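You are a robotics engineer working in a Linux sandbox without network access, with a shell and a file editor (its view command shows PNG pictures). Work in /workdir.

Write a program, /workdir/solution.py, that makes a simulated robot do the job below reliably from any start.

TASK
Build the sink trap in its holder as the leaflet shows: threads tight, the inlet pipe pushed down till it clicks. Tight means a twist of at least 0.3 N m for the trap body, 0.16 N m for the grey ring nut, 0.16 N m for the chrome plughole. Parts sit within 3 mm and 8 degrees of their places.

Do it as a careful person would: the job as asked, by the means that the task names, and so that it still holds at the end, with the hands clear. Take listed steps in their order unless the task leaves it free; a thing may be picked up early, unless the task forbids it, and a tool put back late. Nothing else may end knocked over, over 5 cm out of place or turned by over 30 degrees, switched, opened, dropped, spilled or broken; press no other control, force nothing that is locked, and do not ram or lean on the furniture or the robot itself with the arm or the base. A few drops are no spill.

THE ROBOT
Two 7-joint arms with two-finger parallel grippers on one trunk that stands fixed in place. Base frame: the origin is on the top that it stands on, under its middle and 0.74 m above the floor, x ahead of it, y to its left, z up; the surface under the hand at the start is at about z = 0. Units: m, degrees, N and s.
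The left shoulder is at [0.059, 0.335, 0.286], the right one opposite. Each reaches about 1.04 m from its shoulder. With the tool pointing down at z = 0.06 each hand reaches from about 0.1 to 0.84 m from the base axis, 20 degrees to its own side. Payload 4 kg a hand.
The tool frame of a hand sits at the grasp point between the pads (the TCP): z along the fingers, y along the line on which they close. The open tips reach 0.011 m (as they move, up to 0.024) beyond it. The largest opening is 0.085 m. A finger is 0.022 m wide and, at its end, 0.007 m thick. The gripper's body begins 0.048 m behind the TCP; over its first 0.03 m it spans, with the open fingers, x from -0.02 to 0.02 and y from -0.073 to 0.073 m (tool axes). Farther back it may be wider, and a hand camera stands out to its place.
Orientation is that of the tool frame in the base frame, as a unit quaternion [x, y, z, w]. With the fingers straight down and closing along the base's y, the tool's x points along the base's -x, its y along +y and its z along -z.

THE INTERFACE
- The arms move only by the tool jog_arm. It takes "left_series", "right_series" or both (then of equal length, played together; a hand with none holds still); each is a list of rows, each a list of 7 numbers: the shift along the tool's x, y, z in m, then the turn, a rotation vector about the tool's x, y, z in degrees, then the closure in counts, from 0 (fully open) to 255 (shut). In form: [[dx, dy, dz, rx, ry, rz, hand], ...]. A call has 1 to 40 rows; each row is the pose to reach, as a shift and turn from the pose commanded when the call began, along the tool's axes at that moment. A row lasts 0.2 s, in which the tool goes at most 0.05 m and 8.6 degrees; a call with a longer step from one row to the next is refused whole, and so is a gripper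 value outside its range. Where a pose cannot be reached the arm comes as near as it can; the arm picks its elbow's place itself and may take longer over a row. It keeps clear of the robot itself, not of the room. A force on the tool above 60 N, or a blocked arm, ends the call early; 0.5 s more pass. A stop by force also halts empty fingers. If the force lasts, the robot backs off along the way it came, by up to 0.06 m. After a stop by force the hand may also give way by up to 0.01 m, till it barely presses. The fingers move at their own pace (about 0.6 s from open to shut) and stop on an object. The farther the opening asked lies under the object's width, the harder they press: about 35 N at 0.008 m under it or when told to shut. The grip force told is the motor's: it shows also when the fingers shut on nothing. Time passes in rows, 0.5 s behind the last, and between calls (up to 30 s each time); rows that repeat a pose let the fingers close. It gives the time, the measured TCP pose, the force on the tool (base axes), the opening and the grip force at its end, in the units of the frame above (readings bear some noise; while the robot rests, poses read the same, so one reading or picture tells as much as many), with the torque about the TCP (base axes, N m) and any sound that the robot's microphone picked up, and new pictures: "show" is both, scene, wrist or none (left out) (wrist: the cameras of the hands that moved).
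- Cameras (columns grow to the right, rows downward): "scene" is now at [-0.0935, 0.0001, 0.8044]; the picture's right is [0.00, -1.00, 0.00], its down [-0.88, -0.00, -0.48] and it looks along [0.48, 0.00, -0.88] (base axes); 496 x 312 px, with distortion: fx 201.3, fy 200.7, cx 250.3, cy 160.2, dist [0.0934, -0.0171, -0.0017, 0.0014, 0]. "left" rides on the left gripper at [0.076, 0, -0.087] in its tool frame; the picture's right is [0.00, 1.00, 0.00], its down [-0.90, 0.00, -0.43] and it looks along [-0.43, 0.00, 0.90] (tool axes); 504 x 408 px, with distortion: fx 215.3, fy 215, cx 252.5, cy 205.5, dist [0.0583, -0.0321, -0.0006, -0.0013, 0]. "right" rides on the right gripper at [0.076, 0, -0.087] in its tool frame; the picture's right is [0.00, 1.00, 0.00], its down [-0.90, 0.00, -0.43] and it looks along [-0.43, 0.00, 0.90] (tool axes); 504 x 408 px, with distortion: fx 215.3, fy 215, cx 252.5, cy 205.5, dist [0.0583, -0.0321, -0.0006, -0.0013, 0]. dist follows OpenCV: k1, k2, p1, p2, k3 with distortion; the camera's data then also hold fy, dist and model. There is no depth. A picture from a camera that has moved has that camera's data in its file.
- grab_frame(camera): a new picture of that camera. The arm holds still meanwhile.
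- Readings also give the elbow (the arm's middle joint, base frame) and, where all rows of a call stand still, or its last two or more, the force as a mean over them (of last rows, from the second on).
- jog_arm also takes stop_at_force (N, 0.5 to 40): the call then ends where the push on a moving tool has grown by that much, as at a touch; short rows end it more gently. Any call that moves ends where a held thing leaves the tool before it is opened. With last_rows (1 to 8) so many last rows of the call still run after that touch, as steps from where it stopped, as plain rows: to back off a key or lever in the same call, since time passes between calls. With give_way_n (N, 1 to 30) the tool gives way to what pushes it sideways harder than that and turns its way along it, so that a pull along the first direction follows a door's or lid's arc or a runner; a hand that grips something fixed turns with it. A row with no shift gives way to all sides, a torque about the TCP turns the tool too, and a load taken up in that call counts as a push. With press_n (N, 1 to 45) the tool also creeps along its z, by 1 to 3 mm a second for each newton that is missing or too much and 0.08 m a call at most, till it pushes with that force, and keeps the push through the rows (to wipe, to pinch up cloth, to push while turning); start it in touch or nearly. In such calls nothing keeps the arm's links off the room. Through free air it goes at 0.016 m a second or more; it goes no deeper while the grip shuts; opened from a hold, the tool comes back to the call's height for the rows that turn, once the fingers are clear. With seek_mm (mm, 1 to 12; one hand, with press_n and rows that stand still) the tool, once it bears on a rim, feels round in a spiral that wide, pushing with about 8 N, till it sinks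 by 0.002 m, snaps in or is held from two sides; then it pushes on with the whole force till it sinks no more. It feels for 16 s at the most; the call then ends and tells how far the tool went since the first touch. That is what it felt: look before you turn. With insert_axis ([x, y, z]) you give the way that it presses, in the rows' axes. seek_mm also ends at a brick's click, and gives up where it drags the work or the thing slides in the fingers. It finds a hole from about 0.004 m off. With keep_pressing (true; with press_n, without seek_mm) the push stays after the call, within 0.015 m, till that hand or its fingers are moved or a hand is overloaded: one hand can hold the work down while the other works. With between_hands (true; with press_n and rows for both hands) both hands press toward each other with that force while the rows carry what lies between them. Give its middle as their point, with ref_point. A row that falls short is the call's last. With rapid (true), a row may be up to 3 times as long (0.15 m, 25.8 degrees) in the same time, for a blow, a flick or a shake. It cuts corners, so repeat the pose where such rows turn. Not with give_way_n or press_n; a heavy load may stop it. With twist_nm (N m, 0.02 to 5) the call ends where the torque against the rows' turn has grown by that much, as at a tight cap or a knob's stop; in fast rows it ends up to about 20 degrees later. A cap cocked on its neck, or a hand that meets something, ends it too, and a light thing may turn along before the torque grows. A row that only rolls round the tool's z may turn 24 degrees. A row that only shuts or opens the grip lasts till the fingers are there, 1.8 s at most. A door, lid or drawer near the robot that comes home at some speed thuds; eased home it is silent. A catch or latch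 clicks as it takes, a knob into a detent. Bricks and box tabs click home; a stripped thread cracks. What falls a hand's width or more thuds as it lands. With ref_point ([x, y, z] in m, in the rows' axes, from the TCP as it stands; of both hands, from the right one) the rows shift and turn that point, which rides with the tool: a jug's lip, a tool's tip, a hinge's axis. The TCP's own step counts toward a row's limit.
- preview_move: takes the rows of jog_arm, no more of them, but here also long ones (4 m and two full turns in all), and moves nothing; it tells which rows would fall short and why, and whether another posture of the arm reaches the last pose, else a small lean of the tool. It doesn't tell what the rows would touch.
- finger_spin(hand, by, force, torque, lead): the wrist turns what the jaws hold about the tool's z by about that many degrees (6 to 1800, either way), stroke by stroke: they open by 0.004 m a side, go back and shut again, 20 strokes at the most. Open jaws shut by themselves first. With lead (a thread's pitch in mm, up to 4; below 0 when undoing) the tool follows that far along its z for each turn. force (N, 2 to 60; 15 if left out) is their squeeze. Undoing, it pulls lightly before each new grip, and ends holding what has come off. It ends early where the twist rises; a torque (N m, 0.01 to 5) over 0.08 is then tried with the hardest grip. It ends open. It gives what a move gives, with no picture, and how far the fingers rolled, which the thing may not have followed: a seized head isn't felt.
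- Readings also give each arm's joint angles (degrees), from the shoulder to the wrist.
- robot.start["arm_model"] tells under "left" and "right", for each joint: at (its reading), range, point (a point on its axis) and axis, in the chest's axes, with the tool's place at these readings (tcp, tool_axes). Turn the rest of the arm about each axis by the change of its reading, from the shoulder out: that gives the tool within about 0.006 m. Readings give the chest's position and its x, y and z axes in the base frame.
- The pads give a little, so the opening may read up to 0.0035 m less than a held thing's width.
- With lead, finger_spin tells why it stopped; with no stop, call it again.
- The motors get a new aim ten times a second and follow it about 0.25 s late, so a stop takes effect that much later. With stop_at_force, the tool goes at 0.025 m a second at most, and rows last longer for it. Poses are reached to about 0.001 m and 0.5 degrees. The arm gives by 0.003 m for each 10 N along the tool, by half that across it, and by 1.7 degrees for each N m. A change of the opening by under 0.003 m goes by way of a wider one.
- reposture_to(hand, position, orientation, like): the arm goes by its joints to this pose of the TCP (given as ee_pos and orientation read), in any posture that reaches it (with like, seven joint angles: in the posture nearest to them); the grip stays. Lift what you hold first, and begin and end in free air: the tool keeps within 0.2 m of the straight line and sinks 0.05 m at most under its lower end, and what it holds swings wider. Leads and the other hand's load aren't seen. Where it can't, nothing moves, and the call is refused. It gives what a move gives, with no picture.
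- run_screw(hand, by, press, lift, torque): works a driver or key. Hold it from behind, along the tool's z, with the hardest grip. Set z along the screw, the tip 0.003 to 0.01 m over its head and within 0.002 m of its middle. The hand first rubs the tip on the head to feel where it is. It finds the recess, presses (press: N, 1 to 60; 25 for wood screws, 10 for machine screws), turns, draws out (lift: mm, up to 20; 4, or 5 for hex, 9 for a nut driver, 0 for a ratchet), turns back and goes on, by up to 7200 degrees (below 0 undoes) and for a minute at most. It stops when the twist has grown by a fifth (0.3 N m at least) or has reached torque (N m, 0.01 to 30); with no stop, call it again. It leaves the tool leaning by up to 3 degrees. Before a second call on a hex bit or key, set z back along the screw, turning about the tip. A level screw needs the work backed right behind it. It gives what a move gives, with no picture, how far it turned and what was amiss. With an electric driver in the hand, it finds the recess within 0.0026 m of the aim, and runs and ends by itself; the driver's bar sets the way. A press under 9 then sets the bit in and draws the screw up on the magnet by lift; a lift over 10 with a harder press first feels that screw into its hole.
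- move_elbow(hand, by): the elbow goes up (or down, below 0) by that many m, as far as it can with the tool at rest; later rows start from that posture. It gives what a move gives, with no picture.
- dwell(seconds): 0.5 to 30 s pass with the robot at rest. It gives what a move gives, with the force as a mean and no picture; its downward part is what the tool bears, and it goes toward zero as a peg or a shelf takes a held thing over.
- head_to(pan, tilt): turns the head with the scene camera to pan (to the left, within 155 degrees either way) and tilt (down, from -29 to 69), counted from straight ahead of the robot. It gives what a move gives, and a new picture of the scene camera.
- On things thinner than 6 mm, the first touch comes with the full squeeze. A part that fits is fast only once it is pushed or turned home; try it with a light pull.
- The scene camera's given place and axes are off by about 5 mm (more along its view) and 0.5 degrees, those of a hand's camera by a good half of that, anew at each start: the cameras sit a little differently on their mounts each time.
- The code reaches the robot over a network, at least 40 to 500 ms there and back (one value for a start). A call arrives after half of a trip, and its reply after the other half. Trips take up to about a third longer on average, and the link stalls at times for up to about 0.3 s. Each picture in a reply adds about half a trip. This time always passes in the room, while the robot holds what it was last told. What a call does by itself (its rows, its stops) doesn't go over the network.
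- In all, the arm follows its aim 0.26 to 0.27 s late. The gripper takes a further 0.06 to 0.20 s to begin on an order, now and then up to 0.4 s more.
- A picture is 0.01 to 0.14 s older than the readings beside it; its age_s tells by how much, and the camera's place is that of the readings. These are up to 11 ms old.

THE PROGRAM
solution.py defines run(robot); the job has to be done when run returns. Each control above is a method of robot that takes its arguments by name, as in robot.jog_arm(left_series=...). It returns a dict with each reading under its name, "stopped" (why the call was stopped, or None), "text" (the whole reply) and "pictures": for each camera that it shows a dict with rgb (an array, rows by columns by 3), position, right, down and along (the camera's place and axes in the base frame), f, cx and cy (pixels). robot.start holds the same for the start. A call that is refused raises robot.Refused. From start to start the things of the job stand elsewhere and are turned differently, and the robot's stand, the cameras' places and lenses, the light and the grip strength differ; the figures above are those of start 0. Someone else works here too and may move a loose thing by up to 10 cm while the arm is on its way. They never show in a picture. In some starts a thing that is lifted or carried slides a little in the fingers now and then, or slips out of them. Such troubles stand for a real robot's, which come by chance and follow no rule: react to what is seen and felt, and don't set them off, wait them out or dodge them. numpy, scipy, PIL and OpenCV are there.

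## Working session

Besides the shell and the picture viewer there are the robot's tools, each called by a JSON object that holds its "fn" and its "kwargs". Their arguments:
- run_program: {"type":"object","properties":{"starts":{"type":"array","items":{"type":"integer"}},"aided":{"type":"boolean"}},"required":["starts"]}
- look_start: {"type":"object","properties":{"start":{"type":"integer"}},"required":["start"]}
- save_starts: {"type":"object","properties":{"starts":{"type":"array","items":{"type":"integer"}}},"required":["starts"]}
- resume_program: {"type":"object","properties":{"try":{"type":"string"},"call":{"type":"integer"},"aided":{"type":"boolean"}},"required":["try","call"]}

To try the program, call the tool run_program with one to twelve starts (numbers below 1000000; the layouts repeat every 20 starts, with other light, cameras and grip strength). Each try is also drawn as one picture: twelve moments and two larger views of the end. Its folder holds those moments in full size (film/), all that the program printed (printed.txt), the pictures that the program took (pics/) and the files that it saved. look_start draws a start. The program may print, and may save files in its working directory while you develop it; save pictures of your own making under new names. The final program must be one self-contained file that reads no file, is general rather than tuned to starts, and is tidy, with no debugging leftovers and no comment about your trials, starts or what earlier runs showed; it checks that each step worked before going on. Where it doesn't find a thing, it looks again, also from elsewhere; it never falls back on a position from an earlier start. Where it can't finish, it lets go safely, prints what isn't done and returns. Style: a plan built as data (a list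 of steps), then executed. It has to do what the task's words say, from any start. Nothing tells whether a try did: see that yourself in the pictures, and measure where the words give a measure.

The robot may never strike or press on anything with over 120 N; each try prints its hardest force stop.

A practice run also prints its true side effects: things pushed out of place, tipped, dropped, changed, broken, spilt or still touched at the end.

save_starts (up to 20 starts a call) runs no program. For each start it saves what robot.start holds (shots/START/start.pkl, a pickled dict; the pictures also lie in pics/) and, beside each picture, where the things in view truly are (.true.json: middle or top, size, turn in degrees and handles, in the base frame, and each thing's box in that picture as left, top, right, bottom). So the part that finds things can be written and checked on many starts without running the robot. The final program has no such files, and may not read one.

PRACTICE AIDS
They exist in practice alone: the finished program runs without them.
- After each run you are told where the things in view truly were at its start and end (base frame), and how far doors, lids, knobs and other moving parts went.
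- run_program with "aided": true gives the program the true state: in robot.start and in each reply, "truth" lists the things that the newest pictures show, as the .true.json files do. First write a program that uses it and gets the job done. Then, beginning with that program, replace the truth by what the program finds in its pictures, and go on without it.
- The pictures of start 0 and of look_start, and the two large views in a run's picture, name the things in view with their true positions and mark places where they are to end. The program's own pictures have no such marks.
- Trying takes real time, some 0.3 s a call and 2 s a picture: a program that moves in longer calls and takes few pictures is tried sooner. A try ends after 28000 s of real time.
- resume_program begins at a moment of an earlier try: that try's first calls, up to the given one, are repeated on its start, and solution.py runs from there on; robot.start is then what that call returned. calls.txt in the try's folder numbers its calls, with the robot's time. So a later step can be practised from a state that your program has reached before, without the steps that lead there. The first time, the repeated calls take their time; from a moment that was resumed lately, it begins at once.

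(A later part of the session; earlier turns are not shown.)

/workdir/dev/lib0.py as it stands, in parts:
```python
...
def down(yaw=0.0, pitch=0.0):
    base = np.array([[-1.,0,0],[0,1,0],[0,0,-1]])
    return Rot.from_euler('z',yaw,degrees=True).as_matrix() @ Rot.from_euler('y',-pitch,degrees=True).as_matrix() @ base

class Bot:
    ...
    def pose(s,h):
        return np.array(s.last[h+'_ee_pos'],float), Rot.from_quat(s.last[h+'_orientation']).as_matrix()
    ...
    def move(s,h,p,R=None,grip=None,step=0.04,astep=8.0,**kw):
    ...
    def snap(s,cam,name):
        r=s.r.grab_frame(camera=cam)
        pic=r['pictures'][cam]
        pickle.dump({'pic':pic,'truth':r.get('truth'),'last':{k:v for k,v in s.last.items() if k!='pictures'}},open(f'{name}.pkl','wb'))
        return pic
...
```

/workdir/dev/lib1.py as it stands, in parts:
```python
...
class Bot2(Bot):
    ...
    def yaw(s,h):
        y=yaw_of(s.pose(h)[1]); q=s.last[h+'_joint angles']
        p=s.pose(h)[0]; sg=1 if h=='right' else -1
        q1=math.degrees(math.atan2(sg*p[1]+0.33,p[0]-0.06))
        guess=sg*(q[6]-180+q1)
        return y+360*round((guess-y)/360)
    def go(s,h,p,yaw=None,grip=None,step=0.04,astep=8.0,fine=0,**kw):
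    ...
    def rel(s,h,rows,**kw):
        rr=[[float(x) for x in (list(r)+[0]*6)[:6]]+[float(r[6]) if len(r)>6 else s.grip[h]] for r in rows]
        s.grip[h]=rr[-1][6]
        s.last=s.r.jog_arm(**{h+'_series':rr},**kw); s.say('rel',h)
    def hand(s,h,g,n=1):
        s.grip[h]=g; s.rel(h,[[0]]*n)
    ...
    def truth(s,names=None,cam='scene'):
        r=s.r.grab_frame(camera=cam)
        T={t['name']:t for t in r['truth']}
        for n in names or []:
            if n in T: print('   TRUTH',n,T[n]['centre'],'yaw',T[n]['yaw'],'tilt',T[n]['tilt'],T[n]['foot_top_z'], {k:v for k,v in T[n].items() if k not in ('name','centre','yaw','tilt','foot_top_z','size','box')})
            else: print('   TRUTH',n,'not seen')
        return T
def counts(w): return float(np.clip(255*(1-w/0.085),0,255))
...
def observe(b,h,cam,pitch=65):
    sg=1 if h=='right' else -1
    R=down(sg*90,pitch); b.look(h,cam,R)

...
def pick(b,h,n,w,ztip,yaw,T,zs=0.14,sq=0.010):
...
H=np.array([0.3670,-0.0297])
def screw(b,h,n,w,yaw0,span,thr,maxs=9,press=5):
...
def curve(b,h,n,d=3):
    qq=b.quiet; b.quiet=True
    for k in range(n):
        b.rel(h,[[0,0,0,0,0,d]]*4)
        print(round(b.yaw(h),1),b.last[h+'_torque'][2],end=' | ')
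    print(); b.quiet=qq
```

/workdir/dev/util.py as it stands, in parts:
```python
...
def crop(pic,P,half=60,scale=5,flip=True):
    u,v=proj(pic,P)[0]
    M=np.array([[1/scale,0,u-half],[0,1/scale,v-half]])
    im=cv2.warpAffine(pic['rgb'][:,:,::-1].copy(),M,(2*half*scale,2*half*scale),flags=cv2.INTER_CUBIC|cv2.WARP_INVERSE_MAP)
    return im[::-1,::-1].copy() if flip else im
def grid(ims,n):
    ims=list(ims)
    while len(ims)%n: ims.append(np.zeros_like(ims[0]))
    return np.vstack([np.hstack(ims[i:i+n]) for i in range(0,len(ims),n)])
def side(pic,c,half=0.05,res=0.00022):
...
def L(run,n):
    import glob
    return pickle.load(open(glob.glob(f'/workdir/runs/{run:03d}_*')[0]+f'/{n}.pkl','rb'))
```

```bash
cd /workdir; head -16 runs/016_start0/printed.txt | cut -c1-200; tail -1 runs/016_start0/calls.txt; python3 - <<'E'
import sys; sys.path.insert(0,'/workdir/dev')
from util import *
cv2.imwrite('/workdir/pics/t.png',grid([side(L(16,n)['pic'],[0.367,-0.03,0.16],half=0.06,res=0.0003) for n in ['p0','p1','p2']]+[crop(L(16,n)['pic'],[0.367,-0.03,0.17],100,2) for n in ['p0w']],4))
E
```

```text
   TRUTH inlet pipe [0.179, -0.251, 0.036] yaw 103.0 tilt 0 [0.0, 0.072] {}
picked inlet pipe 0.0487 29.6 0.0803
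go l t362.8 p[0.2297, -0.1008, 0.2406] yaw120.1 tilt[-0.1  0.5] F[-0.4, 0.4, -0.6] T[0.01, 0.0, 0.0] g0.0487/30.2 J[52, 27, -25, 87, 12, 69, -19]
go l t364.7 p[0.3668, -0.0291, 0.239] yaw90.2 tilt[ 0.1 -0.2] F[-0.1, 1.1, -0.5] T[0.05, -0.01, 0.01] g0.0487/30.4 J[28, 29, -33, 86, 17, 70, 26]
go r t367.3 p[0.3596, -0.3202, 0.3001] yaw-270.0 tilt[ 0.  -0.2] F[-0.7, -0.9, 0.2] T[-0.03, -0.02, -0.01] g0.0853/0.1 J[20, 0, 18, 108, 0, 72, -92]
move r t369.9 p[0.3651, -0.1997, 0.2805] yaw-269.8 tilt[-0.2 51.9] F[0.6, 0.3, 0.5] T[0.0, 0.0, -0.01] g0.0853/0.1 J[-6, 24, 27, 124, -58, 92, -24]
move r t372.3 p[0.3677, -0.0982, 0.2035] yaw-270.2 tilt[ 0. 52.] F[-0.6, 1.0, -0.8] T[0.02, 0.0, -0.01] g0.0853/0.1 J[5, 34, 19, 132, -76, 79, -13]
go l t373.3 p[0.3678, -0.0306, 0.2172] yaw89.7 tilt[-0.3  0.3] F[-0.1, 0.1, -0.8] T[0.03, -0.03, 0.02] g0.0487/30.1 J[29, 31, -33, 87, 18, 67, 26]
   TRUTH inlet pipe [0.368, -0.031, 0.173] yaw 42.0 tilt 1 [0.137, 0.21] {}
rel l t377.5 p[0.3677, -0.0305, 0.1681] yaw89.7 tilt[-0.3  0.3] F[1.5, -0.4, -0.1] T[0.03, -0.02, 0.0] g0.0487/30.3 J[30, 34, -31, 92, 20, 60, 24]
   TRUTH inlet pipe [0.367, -0.031, 0.124] yaw 42.0 tilt 1 [0.088, 0.16] {}
[0.368, -0.0305, 0.1676] [1.0, 0.9, 3.3]    TRUTH inlet pipe [0.368, -0.031, 0.124] yaw 42.0 tilt 1 [0.087, 0.16] {}
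      heard: snap
[0.3685, -0.0306, 0.1668] [0.1, 2.5, 5.0]    TRUTH inlet pipe [0.368, -0.031, 0.123] yaw 42.0 tilt 1 [0.086, 0.159] {}
[0.3684, -0.0306, 0.1668] [0.4, 2.6, 6.4]    TRUTH inlet pipe [0.368, -0.031, 0.123] yaw 42.0 tilt 1 [0.086, 0.159] {}
[0.3684, -0.0308, 0.1668] [-0.7, 2.2, 11.6]    TRUTH inlet pipe [0.368, -0.031, 0.123] yaw 42.0 tilt 1 [0.086, 0.159] {}
245 407.8 s grab_frame
```

View /workdir/pics/t.png

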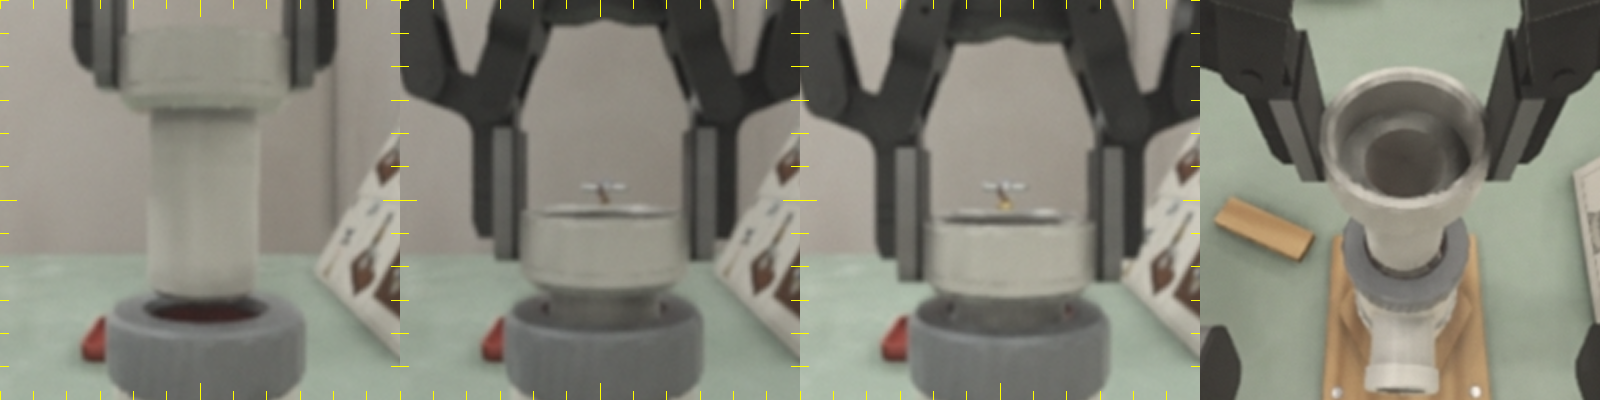

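```bash
cd /workdir
sed -n 214,226p runs/016_start0/calls.txt | tr '\n' ';'; cat > dev/e12.py <<'E'
def run(robot):
    b=Bot2(robot,robot.start); h='right'; b.quiet=True
    print({k:v for k,v in b.last.items() if not k.startswith(('left_','right_','chest','head','text','truth','pictures'))})
    n='chrome plughole'
    T={n:{'name':n,'centre':[0.268,-0.226,0.014],'foot_top_z':[0,0.027]},'blue stopper':{'name':'blue stopper','centre':[0.349,-0.192,0.014],'foot_top_z':[0,0.028]}}
    b.hand('left',counts(0.07),2)
    b.go('left',[*H,0.25]); b.truth(['inlet pipe'],'left')
    b.grip['left']=0
    b.go('left',[0.36,0.3,0.3],270)
    b.move('right',[0.365,-0.2,0.28],down(90,65))
    b.move('right',[0.365,-0.25,0.28],down(90,0))
    b.go('right',[0.36,-0.2,0.25],-90)
    b.move('left',[0.365,0.14,0.28],down(-90,65))
    observe(b,'left',[0.367,0.15,0.175])
    dz=pick(b,h,n,0.058,0.016,-90,T,zs=0.21)
    b.quiet=False
    b.go(h,[*H,0.21],-40)
    b.go(h,[*H,dz+0.164],-40); b.snap('left','n0'); b.snap(h,'n0w'); b.truth([n],h)
    b.rel(h,[[0,0,0.03]],stop_at_force=4); b.snap('left','n1'); b.truth([n],h)
    b.rel(h,[[0]]*3,press_n=5); b.truth([n],h)
    screw(b,h,n,0.058,-40,180,0.2)
    curve(b,h,9,3); b.truth([n,'inlet pipe','grey ring nut','trap body'],h)
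    b.hand(h,counts(0.075),2)
    b.go(h,[*H,0.24]); b.snap('left','n2'); b.snap(h,'n2w')
    n='blue stopper'
    dz=pick(b,h,n,0.013,0.016,-90,T,zs=0.23)
    b.go(h,[*H,0.23],-90)
    b.go(h,[*H,dz+0.173],-90); b.snap('left','s0'); b.snap(h,'s0w'); b.truth([n],h)
    b.rel(h,[[0,0,0.03]],stop_at_force=4); b.snap('left','s1'); b.truth([n],h)
    b.rel(h,[[0]]*3,press_n=10); b.truth([n],h)
    b.hand(h,counts(0.03),2)
    b.go(h,[*H,0.25]); b.snap('left','s2'); b.snap(h,'s2w'); b.truth([n],h)
E
cat dev/lib0.py dev/kin.py dev/lib1.py dev/e12.py > solution.py
```

```text
214 377.5 s jog_arm;215 377.8 s grab_frame;216 378.3 s grab_frame;217 380.0 s jog_arm;218 380.4 s grab_frame;219 382.1 s jog_arm;220 382.4 s grab_frame;221 384.2 s jog_arm;222 384.5 s grab_frame;223 386.3 s jog_arm;224 386.6 s grab_frame;225 388.3 s jog_arm;226 388.6 s grab_frame;
```

{"fn": "resume_program", "kwargs": {"try": "runs/016_start0", "call": 219, "aided": true}}

```text
start 0: the program ran to its end; ended at 556 s after 94 calls; force stops 0; side effects: none; picture: runs/017_start0/film.png
truly, at the start (base frame, m): trap bottom middle [0.401, 0.115, 0.026], turned -4.0 degrees; black sealing ring middle [0.26, 0.038, 0.012], turned -116.0 degrees; red seal middle [0.243, 0.147, 0.006], turned -42.0 degrees; blue stopper middle [0.349, -0.192, 0.014], turned 151.0 degrees; trap body middle [0.488, 0.224, 0.036], turned -7.0 degrees; grey ring nut middle [0.272, -0.132, 0.009], turned -175.0 degrees; inlet pipe middle [0.179, -0.251, 0.036], turned 103.0 degrees; chrome plughole middle [0.268, -0.226, 0.014], turned -169.0 degrees; trap leaflet middle [0.593, -0.127, 0.133], turned -93.0 degrees; red scrap tray middle [0.298, 0.36, 0.009], turned -90.0 degrees; seal rest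 middle [0.26, 0.038, 0.005], turned -116.0 degrees; cross handle middle [0.368, 0.54, 0.142], turned -90.0 degrees; brass tap head middle [0.368, 0.54, 0.111], turned -90.0 degrees; tap leaflet middle [0.631, 0.52, 0.133], turned -90.0 degrees
truly, at the end (base frame, m): trap bottom middle [0.368, -0.03, 0.032], turned 27.0 degrees; black sealing ring middle [0.368, -0.03, 0.046], turned 180.0 degrees; blue stopper middle [0.367, -0.029, 0.176], turned 151.0 degrees; trap body middle [0.367, -0.044, 0.085], turned -93.0 degrees; grey ring nut middle [0.368, -0.03, 0.123], turned -125.0 degrees; inlet pipe middle [0.368, -0.029, 0.123], turned 19.0 degrees; chrome plughole middle [0.368, -0.029, 0.157], turned -136.0 degrees; seal rest middle [0.26, 0.038, 0.005], turned -116.0 degrees; trap leaflet middle [0.593, -0.127, 0.133], turned -93.0 degrees; red scrap tray middle [0.298, 0.36, 0.009], turned -90.0 degrees
15 (right hand): the torque grew by the amount asked; the commanded pose is now the measured one
stroke 5 t 510.9 tot 1070 p [0.3684, -0.0295, 0.1794] dz -0.0008 [0.2, 0.6, 0.4] [-0.04, 0.05, 0.01] 0.0578
   TRUTH chrome plughole [0.368, -0.029, 0.157] yaw -108.0 tilt 0 [0.143, 0.171] {}
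-214.2 0.02 | -216.8 0.0 | -220.2 0.02 | -223.3 0.02 | -226.2 0.0 | -229.1 0.01 | -232.0 0.04 | -235.1 0.03 | -238.0 0.0 | 
   TRUTH chrome plughole [0.368, -0.029, 0.157] yaw -135.0 tilt 1 [0.144, 0.171] {}
   TRUTH inlet pipe [0.368, -0.029, 0.123] yaw 19.0 tilt 1 [0.086, 0.159] {}
   TRUTH grey ring nut [0.368, -0.03, 0.123] yaw -125.0 tilt 0 [0.114, 0.132] {}
   TRUTH trap body [0.367, -0.044, 0.085] yaw -93.0 tilt 0 [0.048, 0.121] {}
rel r t528.0 p[0.3688, -0.0294, 0.1793] yaw-238.0 tilt[-0.1  0.2] F[-0.7, 0.3, -0.3] T[-0.01, -0.01, 0.0] g0.0749/0.0 J[50, 24, 8, 101, -5, 55, -98]
go r t530.0 p[0.3665, -0.0288, 0.238] yaw-238.0 tilt[0.1 0.1] F[0.8, -0.1, -0.1] T[-0.01, 0.02, 0.03] g0.0749/0.1 J[51, 20, 9, 95, -3, 65, -99]
   TRUTH blue stopper [0.349, -0.192, 0.014] yaw 151.0 tilt 0 [0.0, 0.028] {}
picked blue stopper 0.014 34.9 0.0408
go r t544.2 p[0.3685, -0.0307, 0.2291] yaw-90.3 tilt[0.  0.2] F[0.8, 0.4, -0.3] T[-0.01, 0.03, 0.03] g0.014/35.2 J[33, 22, -15, 96, 6, 63, 40]
go r t545.2 p[0.3667, -0.0296, 0.2137] yaw-89.8 tilt[ 0.1 -0.2] F[-0.3, -0.1, -0.9] T[-0.01, 0.02, -0.01] g0.014/34.8 J[34, 23, -14, 97, 7, 61, 40]
   TRUTH blue stopper [0.367, -0.03, 0.187] yaw 151.0 tilt 1 [0.173, 0.202] {}
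rel r t548.2 p[0.3665, -0.0295, 0.2026] yaw-89.8 tilt[ 0.1 -0.2] F[0.4, 0.1, 1.2] T[-0.03, -0.06, 0.03] g0.014/34.3 J[34, 23, -14, 98, 7, 59, 39]
      stopped in row 1 (right hand): the force on the tool changed by as much as was asked; the commanded pose now lies on the row's line, as far along as the tool got
   TRUTH blue stopper [0.367, -0.029, 0.176] yaw 151.0 tilt 1 [0.162, 0.19] {}
rel r t550.5 p[0.3669, -0.0293, 0.2021] yaw-89.8 tilt[ 0.5 -0.2] F[0.6, 0.1, 11.4] T[-0.03, -0.06, 0.0] g0.014/35.1 J[34, 23, -14, 99, 7, 59, 39]
   TRUTH blue stopper [0.367, -0.029, 0.176] yaw 151.0 tilt 0 [0.161, 0.19] {}
rel r t553.0 p[0.3666, -0.0293, 0.2022] yaw-89.8 tilt[ 0.5 -0.2] F[-0.6, -0.5, 0.3] T[0.0, -0.01, -0.03] g0.0304/0.1 J[34, 23, -14, 99, 7, 59, 39]
go r t554.3 p[0.3665, -0.0303, 0.2453] yaw-89.7 tilt[-0.5  0.2] F[1.2, -1.2, 0.5] T[0.03, 0.05, -0.01] g0.0304/0.0 J[33, 21, -15, 94, 5, 67, 41]
   TRUTH blue stopper [0.367, -0.029, 0.176] yaw 151.0 tilt 0 [0.162, 0.19] {}
```

```bash
cd /workdir; head -26 runs/017_start0/printed.txt | cut -c1-170; tail -1 runs/017_start0/calls.txt; python3 - <<'E'
import sys; sys.path.insert(0,'/workdir/dev')
from util import *
cv2.imwrite('/workdir/pics/t.png',grid([side(L(17,n)['pic'],[0.367,-0.03,0.16],half=0.045,res=0.0003) for n in ['n0','n1','n2','s1','s2']]+[crop(L(17,n)['pic'],[0.367,-0.03,0.17],75,2) for n in ['n0w','n2w','s0w','s2w']],5))
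E
```

```text
{'stopped': None, 'time': 380.9, "left joints allow a turn about the tool's z of": [190.0, -270.0], 'heard': 'snap', 'arm_model': {'left': {'at': [-5.48, 12.04, -30.35, 9
   TRUTH inlet pipe [0.368, -0.03, 0.123] yaw 42.0 tilt 0 [0.087, 0.159] {}
   TRUTH chrome plughole [0.268, -0.226, 0.014] yaw -169.0 tilt 0 [0.0, 0.027] {}
picked chrome plughole 0.058 31.1 0.0352
go r t418.8 p[0.3693, -0.0301, 0.212] yaw-40.0 tilt[0.2 0.2] F[0.0, 0.4, -1.4] T[0.02, 0.02, -0.03] g0.058/31.2 J[11, 30, -49, 96, 25, 65, 72]
go r t419.8 p[0.3671, -0.0303, 0.1988] yaw-40.0 tilt[0.2 0.2] F[-0.8, 1.5, -1.3] T[0.0, -0.02, -0.02] g0.058/31.3 J[12, 31, -49, 98, 26, 63, 71]
   TRUTH chrome plughole [0.367, -0.031, 0.177] yaw -119.0 tilt 0 [0.164, 0.191] {}
rel r t422.9 p[0.3671, -0.0291, 0.1856] yaw-40.0 tilt[ 0.1 -0.4] F[1.4, 1.0, -0.1] T[0.02, 0.02, -0.01] g0.058/31.5 J[13, 32, -48, 99, 27, 61, 70]
      stopped in row 1 (right hand): the force on the tool changed by as much as was asked; the commanded pose now lies on the row's line, as far along as the tool got
   TRUTH chrome plughole [0.368, -0.03, 0.164] yaw -119.0 tilt 0 [0.15, 0.178] {}
rel r t425.2 p[0.3672, -0.0292, 0.1855] yaw-40.0 tilt[ 0.1 -0.3] F[-1.7, -0.2, 5.0] T[-0.01, 0.06, 0.0] g0.058/31.4 J[13, 32, -48, 99, 27, 61, 70]
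   TRUTH chrome plughole [0.368, -0.03, 0.164] yaw -119.0 tilt 0 [0.15, 0.177] {}
stroke 0 t 431.1 tot 180 p [0.3668, -0.0294, 0.1847] dz -0.0008 [1.0, 0.4, 3.1] [0.16, -0.11, 0.02] 0.058
   TRUTH chrome plughole [0.367, -0.029, 0.163] yaw 62.0 tilt 1 [0.149, 0.177] {}
stroke 1 t 447.3 tot 360 p [0.3679, -0.03, 0.1833] dz -0.0011 [-0.6, -0.8, 3.8] [-0.05, 0.02, 0.05] 0.0575
   TRUTH chrome plughole [0.367, -0.03, 0.162] yaw -119.0 tilt 0 [0.148, 0.175] {}
stroke 2 t 462.9 tot 540 p [0.3678, -0.0297, 0.1821] dz -0.0011 [1.1, -1.6, 4.9] [-0.03, -0.08, 0.09] 0.0579
   TRUTH chrome plughole [0.367, -0.029, 0.161] yaw 62.0 tilt 0 [0.147, 0.174] {}
stroke 3 t 478.8 tot 720 p [0.3673, -0.0294, 0.1812] dz -0.0010 [1.2, -1.0, 6.0] [-0.12, 0.07, 0.03] 0.058
   TRUTH chrome plughole [0.366, -0.029, 0.16] yaw -118.0 tilt 1 [0.146, 0.174] {}
stroke 4 t 494.8 tot 899 p [0.3679, -0.03, 0.1803] dz -0.0012 [1.4, -1.4, 5.6] [-0.09, 0.04, 0.04] 0.0581
   TRUTH chrome plughole [0.367, -0.03, 0.158] yaw 62.0 tilt 0 [0.145, 0.172] {}
rel r t510.9 p[0.3684, -0.0295, 0.1794] yaw-211.0 tilt[-0.   0.3] F[0.2, 0.6, 0.4] T[-0.04, 0.05, 0.01] g0.0578/31.9 J[45, 24, 2, 101, -1, 55, -74]
      heard: pop / stopped in row 15 (right hand): the torque grew by the amount asked; the commanded pose is now the measured one
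stroke 5 t 510.9 tot 1070 p [0.3684, -0.0295, 0.1794] dz -0.0008 [0.2, 0.6, 0.4] [-0.04, 0.05, 0.01] 0.0578
   TRUTH chrome plughole [0.368, -0.029, 0.157] yaw -108.0 tilt 0 [0.143, 0.171] {}
313 555.4 s grab_frame
```

View /workdir/pics/t.png

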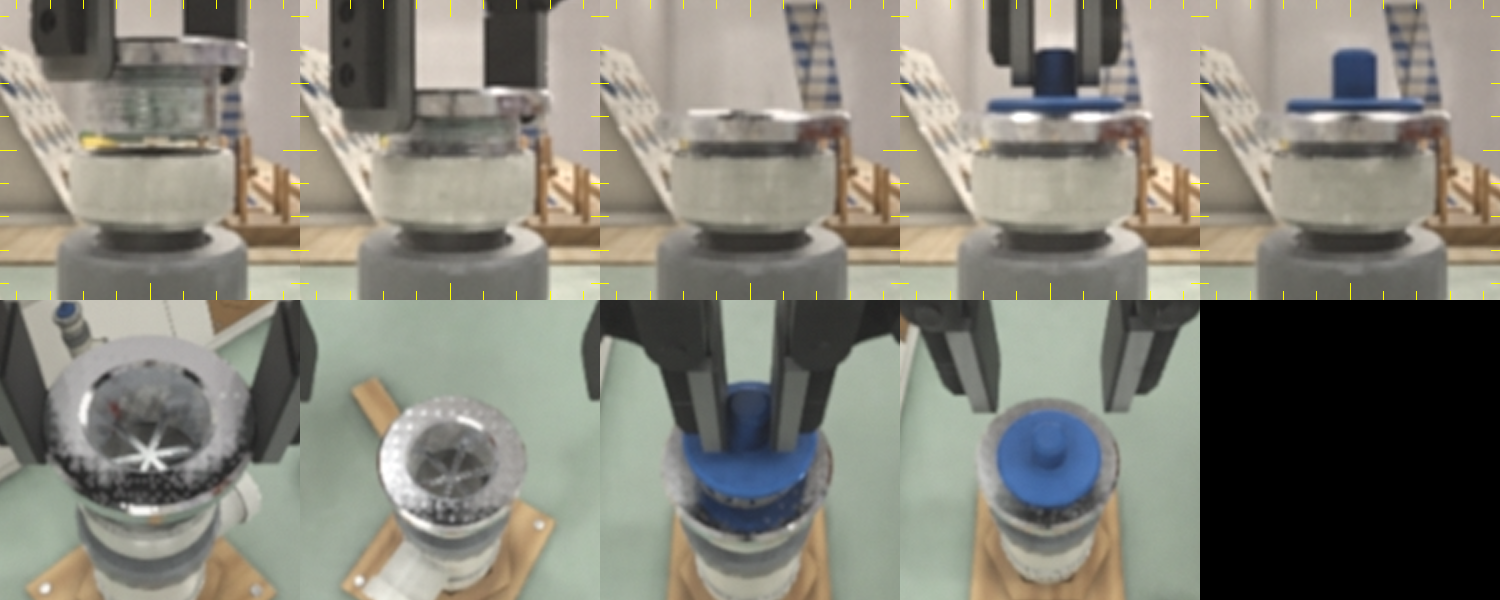

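```bash
cd /workdir
grep -B3 -A1 " 510.9 s" runs/017_start0/calls.txt | tr '\n' ';'; cat > dev/e13.py <<'E'
def run(robot):
    b=Bot2(robot,robot.start); h='right'; b.quiet=True
    n='chrome plughole'; b.grip[h]=counts(0.048)
    b.rel(h,[[0,0,0,0,0,12*i] for i in range(1,11)],press_n=5); b.truth([n,'inlet pipe'],h)
    for k in range(24):
        b.rel(h,[[0,0,0,0,0,1.25],[0,0,0,0,0,2.5]]+[[0,0,0,0,0,2.5]]*3)
        L=b.last
        print(round(b.yaw(h),1),L[h+'_torque'],L[h+'_contact_force'])
    b.truth([n,'inlet pipe'],h)
E
cat dev/lib0.py dev/kin.py dev/lib1.py dev/e13.py > solution.py
```

```text
274 502.4 s jog_arm;275 503.8 s jog_arm;276 505.4 s jog_arm;277 510.9 s jog_arm;278 511.2 s grab_frame;
```

{"fn": "resume_program", "kwargs": {"try": "runs/017_start0", "call": 276, "aided": true}}

```text
start 0: the program ran to its end; ended at 553 s after 27 calls; force stops 0; side effects: trap waste is still touched; picture: runs/018_start0/film.png
truly, at the start (base frame, m): trap bottom middle [0.401, 0.115, 0.026], turned -4.0 degrees; black sealing ring middle [0.26, 0.038, 0.012], turned -116.0 degrees; red seal middle [0.243, 0.147, 0.006], turned -42.0 degrees; blue stopper middle [0.349, -0.192, 0.014], turned 151.0 degrees; trap body middle [0.488, 0.224, 0.036], turned -7.0 degrees; grey ring nut middle [0.272, -0.132, 0.009], turned -175.0 degrees; inlet pipe middle [0.179, -0.251, 0.036], turned 103.0 degrees; chrome plughole middle [0.268, -0.226, 0.014], turned -169.0 degrees; trap leaflet middle [0.593, -0.127, 0.133], turned -93.0 degrees; red scrap tray middle [0.298, 0.36, 0.009], turned -90.0 degrees; seal rest middle [0.26, 0.038, 0.005], turned -116.0 degrees; cross handle middle [0.368, 0.54, 0.142], turned -90.0 degrees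; brass tap head middle [0.368, 0.54, 0.111], turned -90.0 degrees; tap leaflet middle [0.631, 0.52, 0.133], turned -90.0 degrees
truly, at the end (base frame, m): trap bottom middle [0.368, -0.03, 0.032], turned 27.0 degrees; blue stopper middle [0.349, -0.192, 0.014], turned 151.0 degrees; trap body middle [0.367, -0.044, 0.085], turned -93.0 degrees; grey ring nut middle [0.368, -0.029, 0.123], turned -125.0 degrees; inlet pipe middle [0.367, -0.029, 0.123], turned 33.0 degrees; chrome plughole middle [0.367, -0.028, 0.157], turned -118.0 degrees; seal rest middle [0.26, 0.038, 0.005], turned -116.0 degrees; trap leaflet middle [0.593, -0.127, 0.133], turned -93.0 degrees; red scrap tray middle [0.298, 0.36, 0.009], turned -90.0 degrees
   TRUTH chrome plughole [0.367, -0.029, 0.158] yaw -58.0 tilt 0 [0.144, 0.171] {}
   TRUTH inlet pipe [0.368, -0.03, 0.123] yaw 41.0 tilt 0 [0.087, 0.159] {}
-162.5 [-0.04, 0.02, 0.01] [0.9, -0.2, 4.6]
-165.1 [0.01, 0.05, 0.01] [0.3, -1.4, 6.5]
-167.6 [-0.04, 0.06, 0.05] [0.3, -1.3, 6.3]
-170.1 [0.0, -0.1, 0.03] [1.8, -0.3, 3.3]
-172.5 [-0.09, -0.01, 0.03] [1.6, -0.8, 4.4]
-175.2 [-0.06, 0.02, 0.01] [1.5, -0.9, 5.7]
-177.6 [-0.15, -0.03, 0.04] [1.6, -0.7, 4.6]
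-180.0 [0.01, 0.0, -0.01] [1.4, -0.5, 5.7]
-182.5 [0.0, 0.03, 0.05] [0.8, -0.4, 3.2]
-185.4 [-0.05, -0.03, 0.03] [1.7, -0.4, 3.7]
-187.6 [0.01, 0.04, 0.03] [-0.1, -1.4, 5.5]
-190.0 [-0.04, 0.06, 0.03] [0.4, -2.0, 5.8]
-192.6 [-0.03, -0.01, 0.02] [1.1, -0.7, 4.1]
-195.1 [0.04, 0.01, 0.08] [1.0, 0.4, 4.1]
-197.4 [-0.01, 0.0, 0.1] [0.2, -2.2, 6.1]
-199.8 [-0.03, 0.06, 0.13] [0.4, -1.3, 5.2]
-202.6 [-0.01, 0.06, 0.14] [1.0, -1.4, 4.2]
-205.0 [0.09, 0.01, 0.18] [1.5, -0.1, 3.2]
-207.3 [-0.02, -0.01, 0.19] [1.0, -1.2, 4.1]
-209.5 [-0.02, -0.04, 0.19] [0.4, -0.1, 3.3]
      heard: pop
-212.5 [-0.01, -0.04, 0.03] [1.1, -1.7, 4.5]
-215.0 [-0.01, 0.04, 0.01] [-0.2, -0.8, 4.1]
-217.6 [0.02, 0.03, 0.06] [0.4, -1.3, 3.2]
-219.9 [0.01, 0.01, -0.02] [-0.8, -1.2, 4.0]
   TRUTH chrome plughole [0.367, -0.028, 0.157] yaw -118.0 tilt 1 [0.143, 0.171] {}
   TRUTH inlet pipe [0.367, -0.029, 0.123] yaw 33.0 tilt 1 [0.086, 0.159] {}
```

```bash
cd /workdir
tail -1 runs/018_start0/calls.txt; cat > dev/e14.py <<'E'
def run(robot):
    b=Bot2(robot,robot.start); h='right'; o='left'; b.quiet=True
    n='chrome plughole'; b.grip[h]=counts(0.048)
    b.rel(h,[[0,0,0,0,0,12*i] for i in range(1,13)],press_n=5); b.truth([n,'inlet pipe'],h)
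    z=b.pose(h)[0][2]
    b.hand(h,counts(0.07),2)
    b.quiet=False
    b.go(h,[*H,z+0.002],-70)
    R=down(-90,88)
    b.move(o,[H[0],H[1]+0.09,0.16],down(-90,75))
    b.move(o,[H[0],H[1]+0.07,0.1465],R)
    b.move(o,[H[0],H[1]+0.07,0.1465],R,grip=counts(0.07))
    b.snap(o,'h0')
    b.move(o,[H[0],H[1]+0.005,0.1465],R,step=0.01,stop_at_force=6)
    b.hand(o,counts(0.039),3); b.truth([n,'inlet pipe','trap bottom'],h)
    b.snap(o,'h1'); b.snap(h,'h1r'); b.snap('scene','h1s')
    b.rel(o,[[0,0,0.0,-1,0,0],[0,0,0,-2,0,0],[0,0,0,-3,0,0]],ref_point=[0,0,0.005]); b.truth([n,'inlet pipe','trap bottom'],h)
    b.hand(h,counts(0.048),3); b.quiet=True
    for k in range(16):
        b.rel(h,[[0,0,0,0,0,1.5],[0,0,0,0,0,3]]+[[0,0,0,0,0,3]]*3)
        L=b.last
        print(round(b.yaw(h),1),L[h+'_torque'],L[h+'_contact_force'],L[o+'_torque'],L[o+'_contact_force'],round(b.yaw(o),1))
        if L[h+'_torque'][2]>0.45: break
    b.truth([n,'inlet pipe','trap bottom'],h)
E
cat dev/lib0.py dev/kin.py dev/lib1.py dev/e14.py > solution.py
```

```text
303 553.0 s grab_frame
```

{"fn": "resume_program", "kwargs": {"try": "runs/017_start0", "call": 276, "aided": true}}

```text
start 0: the program ran to its end; ended at 555 s after 31 calls; force stops 0; side effects: trap pipe is still touched; trap waste is still touched; picture: runs/019_start0/film.png
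truly, at the start (base frame, m): trap bottom middle [0.401, 0.115, 0.026], turned -4.0 degrees; black sealing ring middle [0.26, 0.038, 0.012], turned -116.0 degrees; red seal middle [0.243, 0.147, 0.006], turned -42.0 degrees; blue stopper middle [0.349, -0.192, 0.014], turned 151.0 degrees; trap body middle [0.488, 0.224, 0.036], turned -7.0 degrees; grey ring nut middle [0.272, -0.132, 0.009], turned -175.0 degrees; inlet pipe middle [0.179, -0.251, 0.036], turned 103.0 degrees; chrome plughole middle [0.268, -0.226, 0.014], turned -169.0 degrees; trap leaflet middle [0.593, -0.127, 0.133], turned -93.0 degrees; red scrap tray middle [0.298, 0.36, 0.009], turned -90.0 degrees; seal rest middle [0.26, 0.038, 0.005], turned -116.0 degrees; cross handle middle [0.368, 0.54, 0.142], turned -90.0 degrees; brass tap head middle [0.368, 0.54, 0.111], turned -90.0 degrees; tap leaflet middle [0.631, 0.52, 0.133], turned -90.0 degrees
truly, at the end (base frame, m): trap bottom middle [0.368, -0.03, 0.032], turned 29.0 degrees; black sealing ring middle [0.367, -0.03, 0.046], turned -179.0 degrees; blue stopper middle [0.349, -0.192, 0.014], turned 151.0 degrees; trap body middle [0.367, -0.045, 0.085], turned -91.0 degrees; grey ring nut middle [0.367, -0.03, 0.123], turned -123.0 degrees; inlet pipe middle [0.367, -0.03, 0.123], turned 43.0 degrees; chrome plughole middle [0.367, -0.03, 0.157], turned -118.0 degrees; seal rest middle [0.26, 0.038, 0.005], turned -116.0 degrees; trap leaflet middle [0.593, -0.127, 0.133], turned -93.0 degrees; red scrap tray middle [0.298, 0.36, 0.009], turned -90.0 degrees
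0.8, -0.4] T[-0.02, 0.03, 0.02] g0.0704/0.1 J[-8, 65, -5, 129, -86, 82, 14]
move l t523.1 p[0.3672, -0.0246, 0.1466] yaw277.5 tilt[ -0.1 -57.3] F[-0.6, -0.4, -0.7] T[0.01, 0.0, 0.01] g0.0704/0.1 J[0, 66, -10, 128, -97, 80, 14]
rel l t524.9 p[0.3673, -0.0242, 0.1469] yaw278.1 tilt[ -0.  -57.3] F[0.5, 0.9, 1.1] T[-0.03, -0.03, -0.02] g0.0488/29.5 J[0, 66, -10, 128, -97, 80, 14]
   TRUTH chrome plughole [0.367, -0.03, 0.158] yaw -82.0 tilt 0 [0.144, 0.171] {}
   TRUTH inlet pipe [0.368, -0.03, 0.123] yaw 41.0 tilt 0 [0.087, 0.159] {}
   TRUTH trap bottom [0.368, -0.03, 0.032] yaw 27.0 tilt 0 [0.006, 0.058] {}
rel l t528.1 p[0.3666, -0.024, 0.1467] yaw279.0 tilt[  2.9 -57.2] F[-0.4, 0.3, 3.9] T[0.0, 0.17, -0.02] g0.0488/29.1 J[0, 67, -11, 130, -100, 81, 18]
   TRUTH chrome plughole [0.367, -0.03, 0.158] yaw -79.0 tilt 0 [0.144, 0.171] {}
   TRUTH inlet pipe [0.367, -0.03, 0.123] yaw 44.0 tilt 0 [0.086, 0.159] {}
   TRUTH trap bottom [0.367, -0.03, 0.032] yaw 30.0 tilt 0 [0.006, 0.058] {}
rel r t530.4 p[0.3672, -0.0293, 0.1809] yaw-69.6 tilt[-0.2 -0. ] F[-0.9, -0.3, 0.4] T[-0.01, 0.06, 0.06] g0.0581/31.3 J[21, 28, -33, 100, 18, 58, 49]
-72.9 [0.0, 0.03, 0.06] [-1.6, 0.8, 3.8] [-0.02, 0.14, -0.07] [0.4, 0.6, 3.2] 279.5
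-75.9 [-0.03, -0.01, 0.0] [-0.8, 0.2, 2.1] [-0.04, 0.11, -0.03] [0.7, 1.3, 3.6] 277.8
-78.9 [-0.01, -0.01, 0.0] [-0.1, -0.9, 3.1] [-0.06, 0.17, 0.02] [0.4, 0.2, 3.8] 279.0
-81.6 [0.0, 0.01, 0.03] [0.6, -1.4, 2.4] [-0.03, 0.15, -0.06] [0.9, 0.4, 3.0] 277.3
-84.6 [0.01, 0.05, 0.14] [-0.6, -0.5, 2.3] [-0.03, 0.09, -0.13] [1.1, 0.9, 2.9] 277.3
-87.6 [0.0, 0.02, 0.11] [-1.3, -0.8, 3.0] [-0.02, 0.17, -0.13] [0.4, 0.5, 3.5] 275.4
-90.5 [-0.03, -0.02, 0.15] [-2.0, -0.3, 3.0] [-0.01, 0.2, -0.14] [1.4, 0.3, 4.2] 275.4
-93.4 [0.0, -0.02, 0.21] [-0.4, 0.0, 2.6] [-0.01, 0.08, -0.2] [1.0, 0.1, 2.7] 275.4
-96.3 [0.03, 0.01, 0.22] [-0.4, -1.2, 2.1] [-0.05, 0.04, -0.25] [0.7, 0.8, 3.3] 277.6
-99.2 [0.04, 0.01, 0.17] [-0.2, -0.9, -0.6] [-0.05, 0.14, -0.18] [-1.1, 0.8, 2.8] 275.0
-102.3 [0.01, -0.02, 0.21] [0.5, 0.3, 0.6] [-0.02, 0.13, -0.2] [-0.7, 0.4, 3.2] 275.0
-105.3 [0.04, 0.0, 0.24] [0.6, -0.8, 0.3] [-0.01, 0.11, -0.27] [0.7, 0.9, 2.8] 273.1
-107.8 [0.03, -0.03, 0.53] [0.1, -0.8, 0.5] [-0.04, -0.01, -0.48] [0.3, 0.8, 3.5] 268.9
   TRUTH chrome plughole [0.367, -0.03, 0.157] yaw -118.0 tilt 0 [0.144, 0.171] {}
   TRUTH inlet pipe [0.367, -0.03, 0.123] yaw 43.0 tilt 0 [0.086, 0.159] {}
   TRUTH trap bottom [0.368, -0.03, 0.032] yaw 29.0 tilt 0 [0.006, 0.058] {}
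```

```bash
cd /workdir; head -14 runs/019_start0/printed.txt | cut -c1-300; python3 - <<'E'
import sys; sys.path.insert(0,'/workdir/dev')
from util import *
cv2.imwrite('/workdir/pics/t.png',np.hstack([L(19,'h0')['pic']['rgb'][::-1,::-1,::-1],L(19,'h1')['pic']['rgb'][::-1,::-1,::-1],L(19,'h1r')['pic']['rgb'][:,:,::-1],crop(L(19,'h1s')['pic'],[0.367,0.05,0.15],102,2,False)]))
E
```

```text
   TRUTH chrome plughole [0.368, -0.029, 0.158] yaw -82.0 tilt 0 [0.144, 0.171] {}
   TRUTH inlet pipe [0.368, -0.029, 0.123] yaw 41.0 tilt 0 [0.087, 0.159] {}
go r t515.3 p[0.3674, -0.0293, 0.1807] yaw-69.5 tilt[0. 0.] F[-0.6, 0.6, 0.7] T[0.05, 0.01, 0.03] g0.0705/0.0 J[21, 28, -33, 100, 18, 57, 49]
move l t516.5 p[0.3663, 0.0601, 0.1601] yaw269.1 tilt[  0.  -55.4] F[-1.4, -0.1, -0.7] T[-0.03, 0.0, 0.03] g0.085/0.0 J[-6, 51, 0, 133, -85, 75, 4]
move l t517.7 p[0.3676, 0.0407, 0.1466] yaw279.0 tilt[ -0.  -57.3] F[-0.3, -0.4, -0.4] T[-0.02, -0.01, -0.03] g0.085/0.0 J[-8, 65, -5, 128, -86, 82, 13]
move l t519.2 p[0.3667, 0.04, 0.1467] yaw264.3 tilt[  0.  -57.2] F[0.3, 0.8, -0.4] T[-0.02, 0.03, 0.02] g0.0704/0.1 J[-8, 65, -5, 129, -86, 82, 14]
move l t523.1 p[0.3672, -0.0246, 0.1466] yaw277.5 tilt[ -0.1 -57.3] F[-0.6, -0.4, -0.7] T[0.01, 0.0, 0.01] g0.0704/0.1 J[0, 66, -10, 128, -97, 80, 14]
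rel l t524.9 p[0.3673, -0.0242, 0.1469] yaw278.1 tilt[ -0.  -57.3] F[0.5, 0.9, 1.1] T[-0.03, -0.03, -0.02] g0.0488/29.5 J[0, 66, -10, 128, -97, 80, 14]
   TRUTH chrome plughole [0.367, -0.03, 0.158] yaw -82.0 tilt 0 [0.144, 0.171] {}
   TRUTH inlet pipe [0.368, -0.03, 0.123] yaw 41.0 tilt 0 [0.087, 0.159] {}
   TRUTH trap bottom [0.368, -0.03, 0.032] yaw 27.0 tilt 0 [0.006, 0.058] {}
rel l t528.1 p[0.3666, -0.024, 0.1467] yaw279.0 tilt[  2.9 -57.2] F[-0.4, 0.3, 3.9] T[0.0, 0.17, -0.02] g0.0488/29.1 J[0, 67, -11, 130, -100, 81, 18]
   TRUTH chrome plughole [0.367, -0.03, 0.158] yaw -79.0 tilt 0 [0.144, 0.171] {}
   TRUTH inlet pipe [0.367, -0.03, 0.123] yaw 44.0 tilt 0 [0.086, 0.159] {}
```

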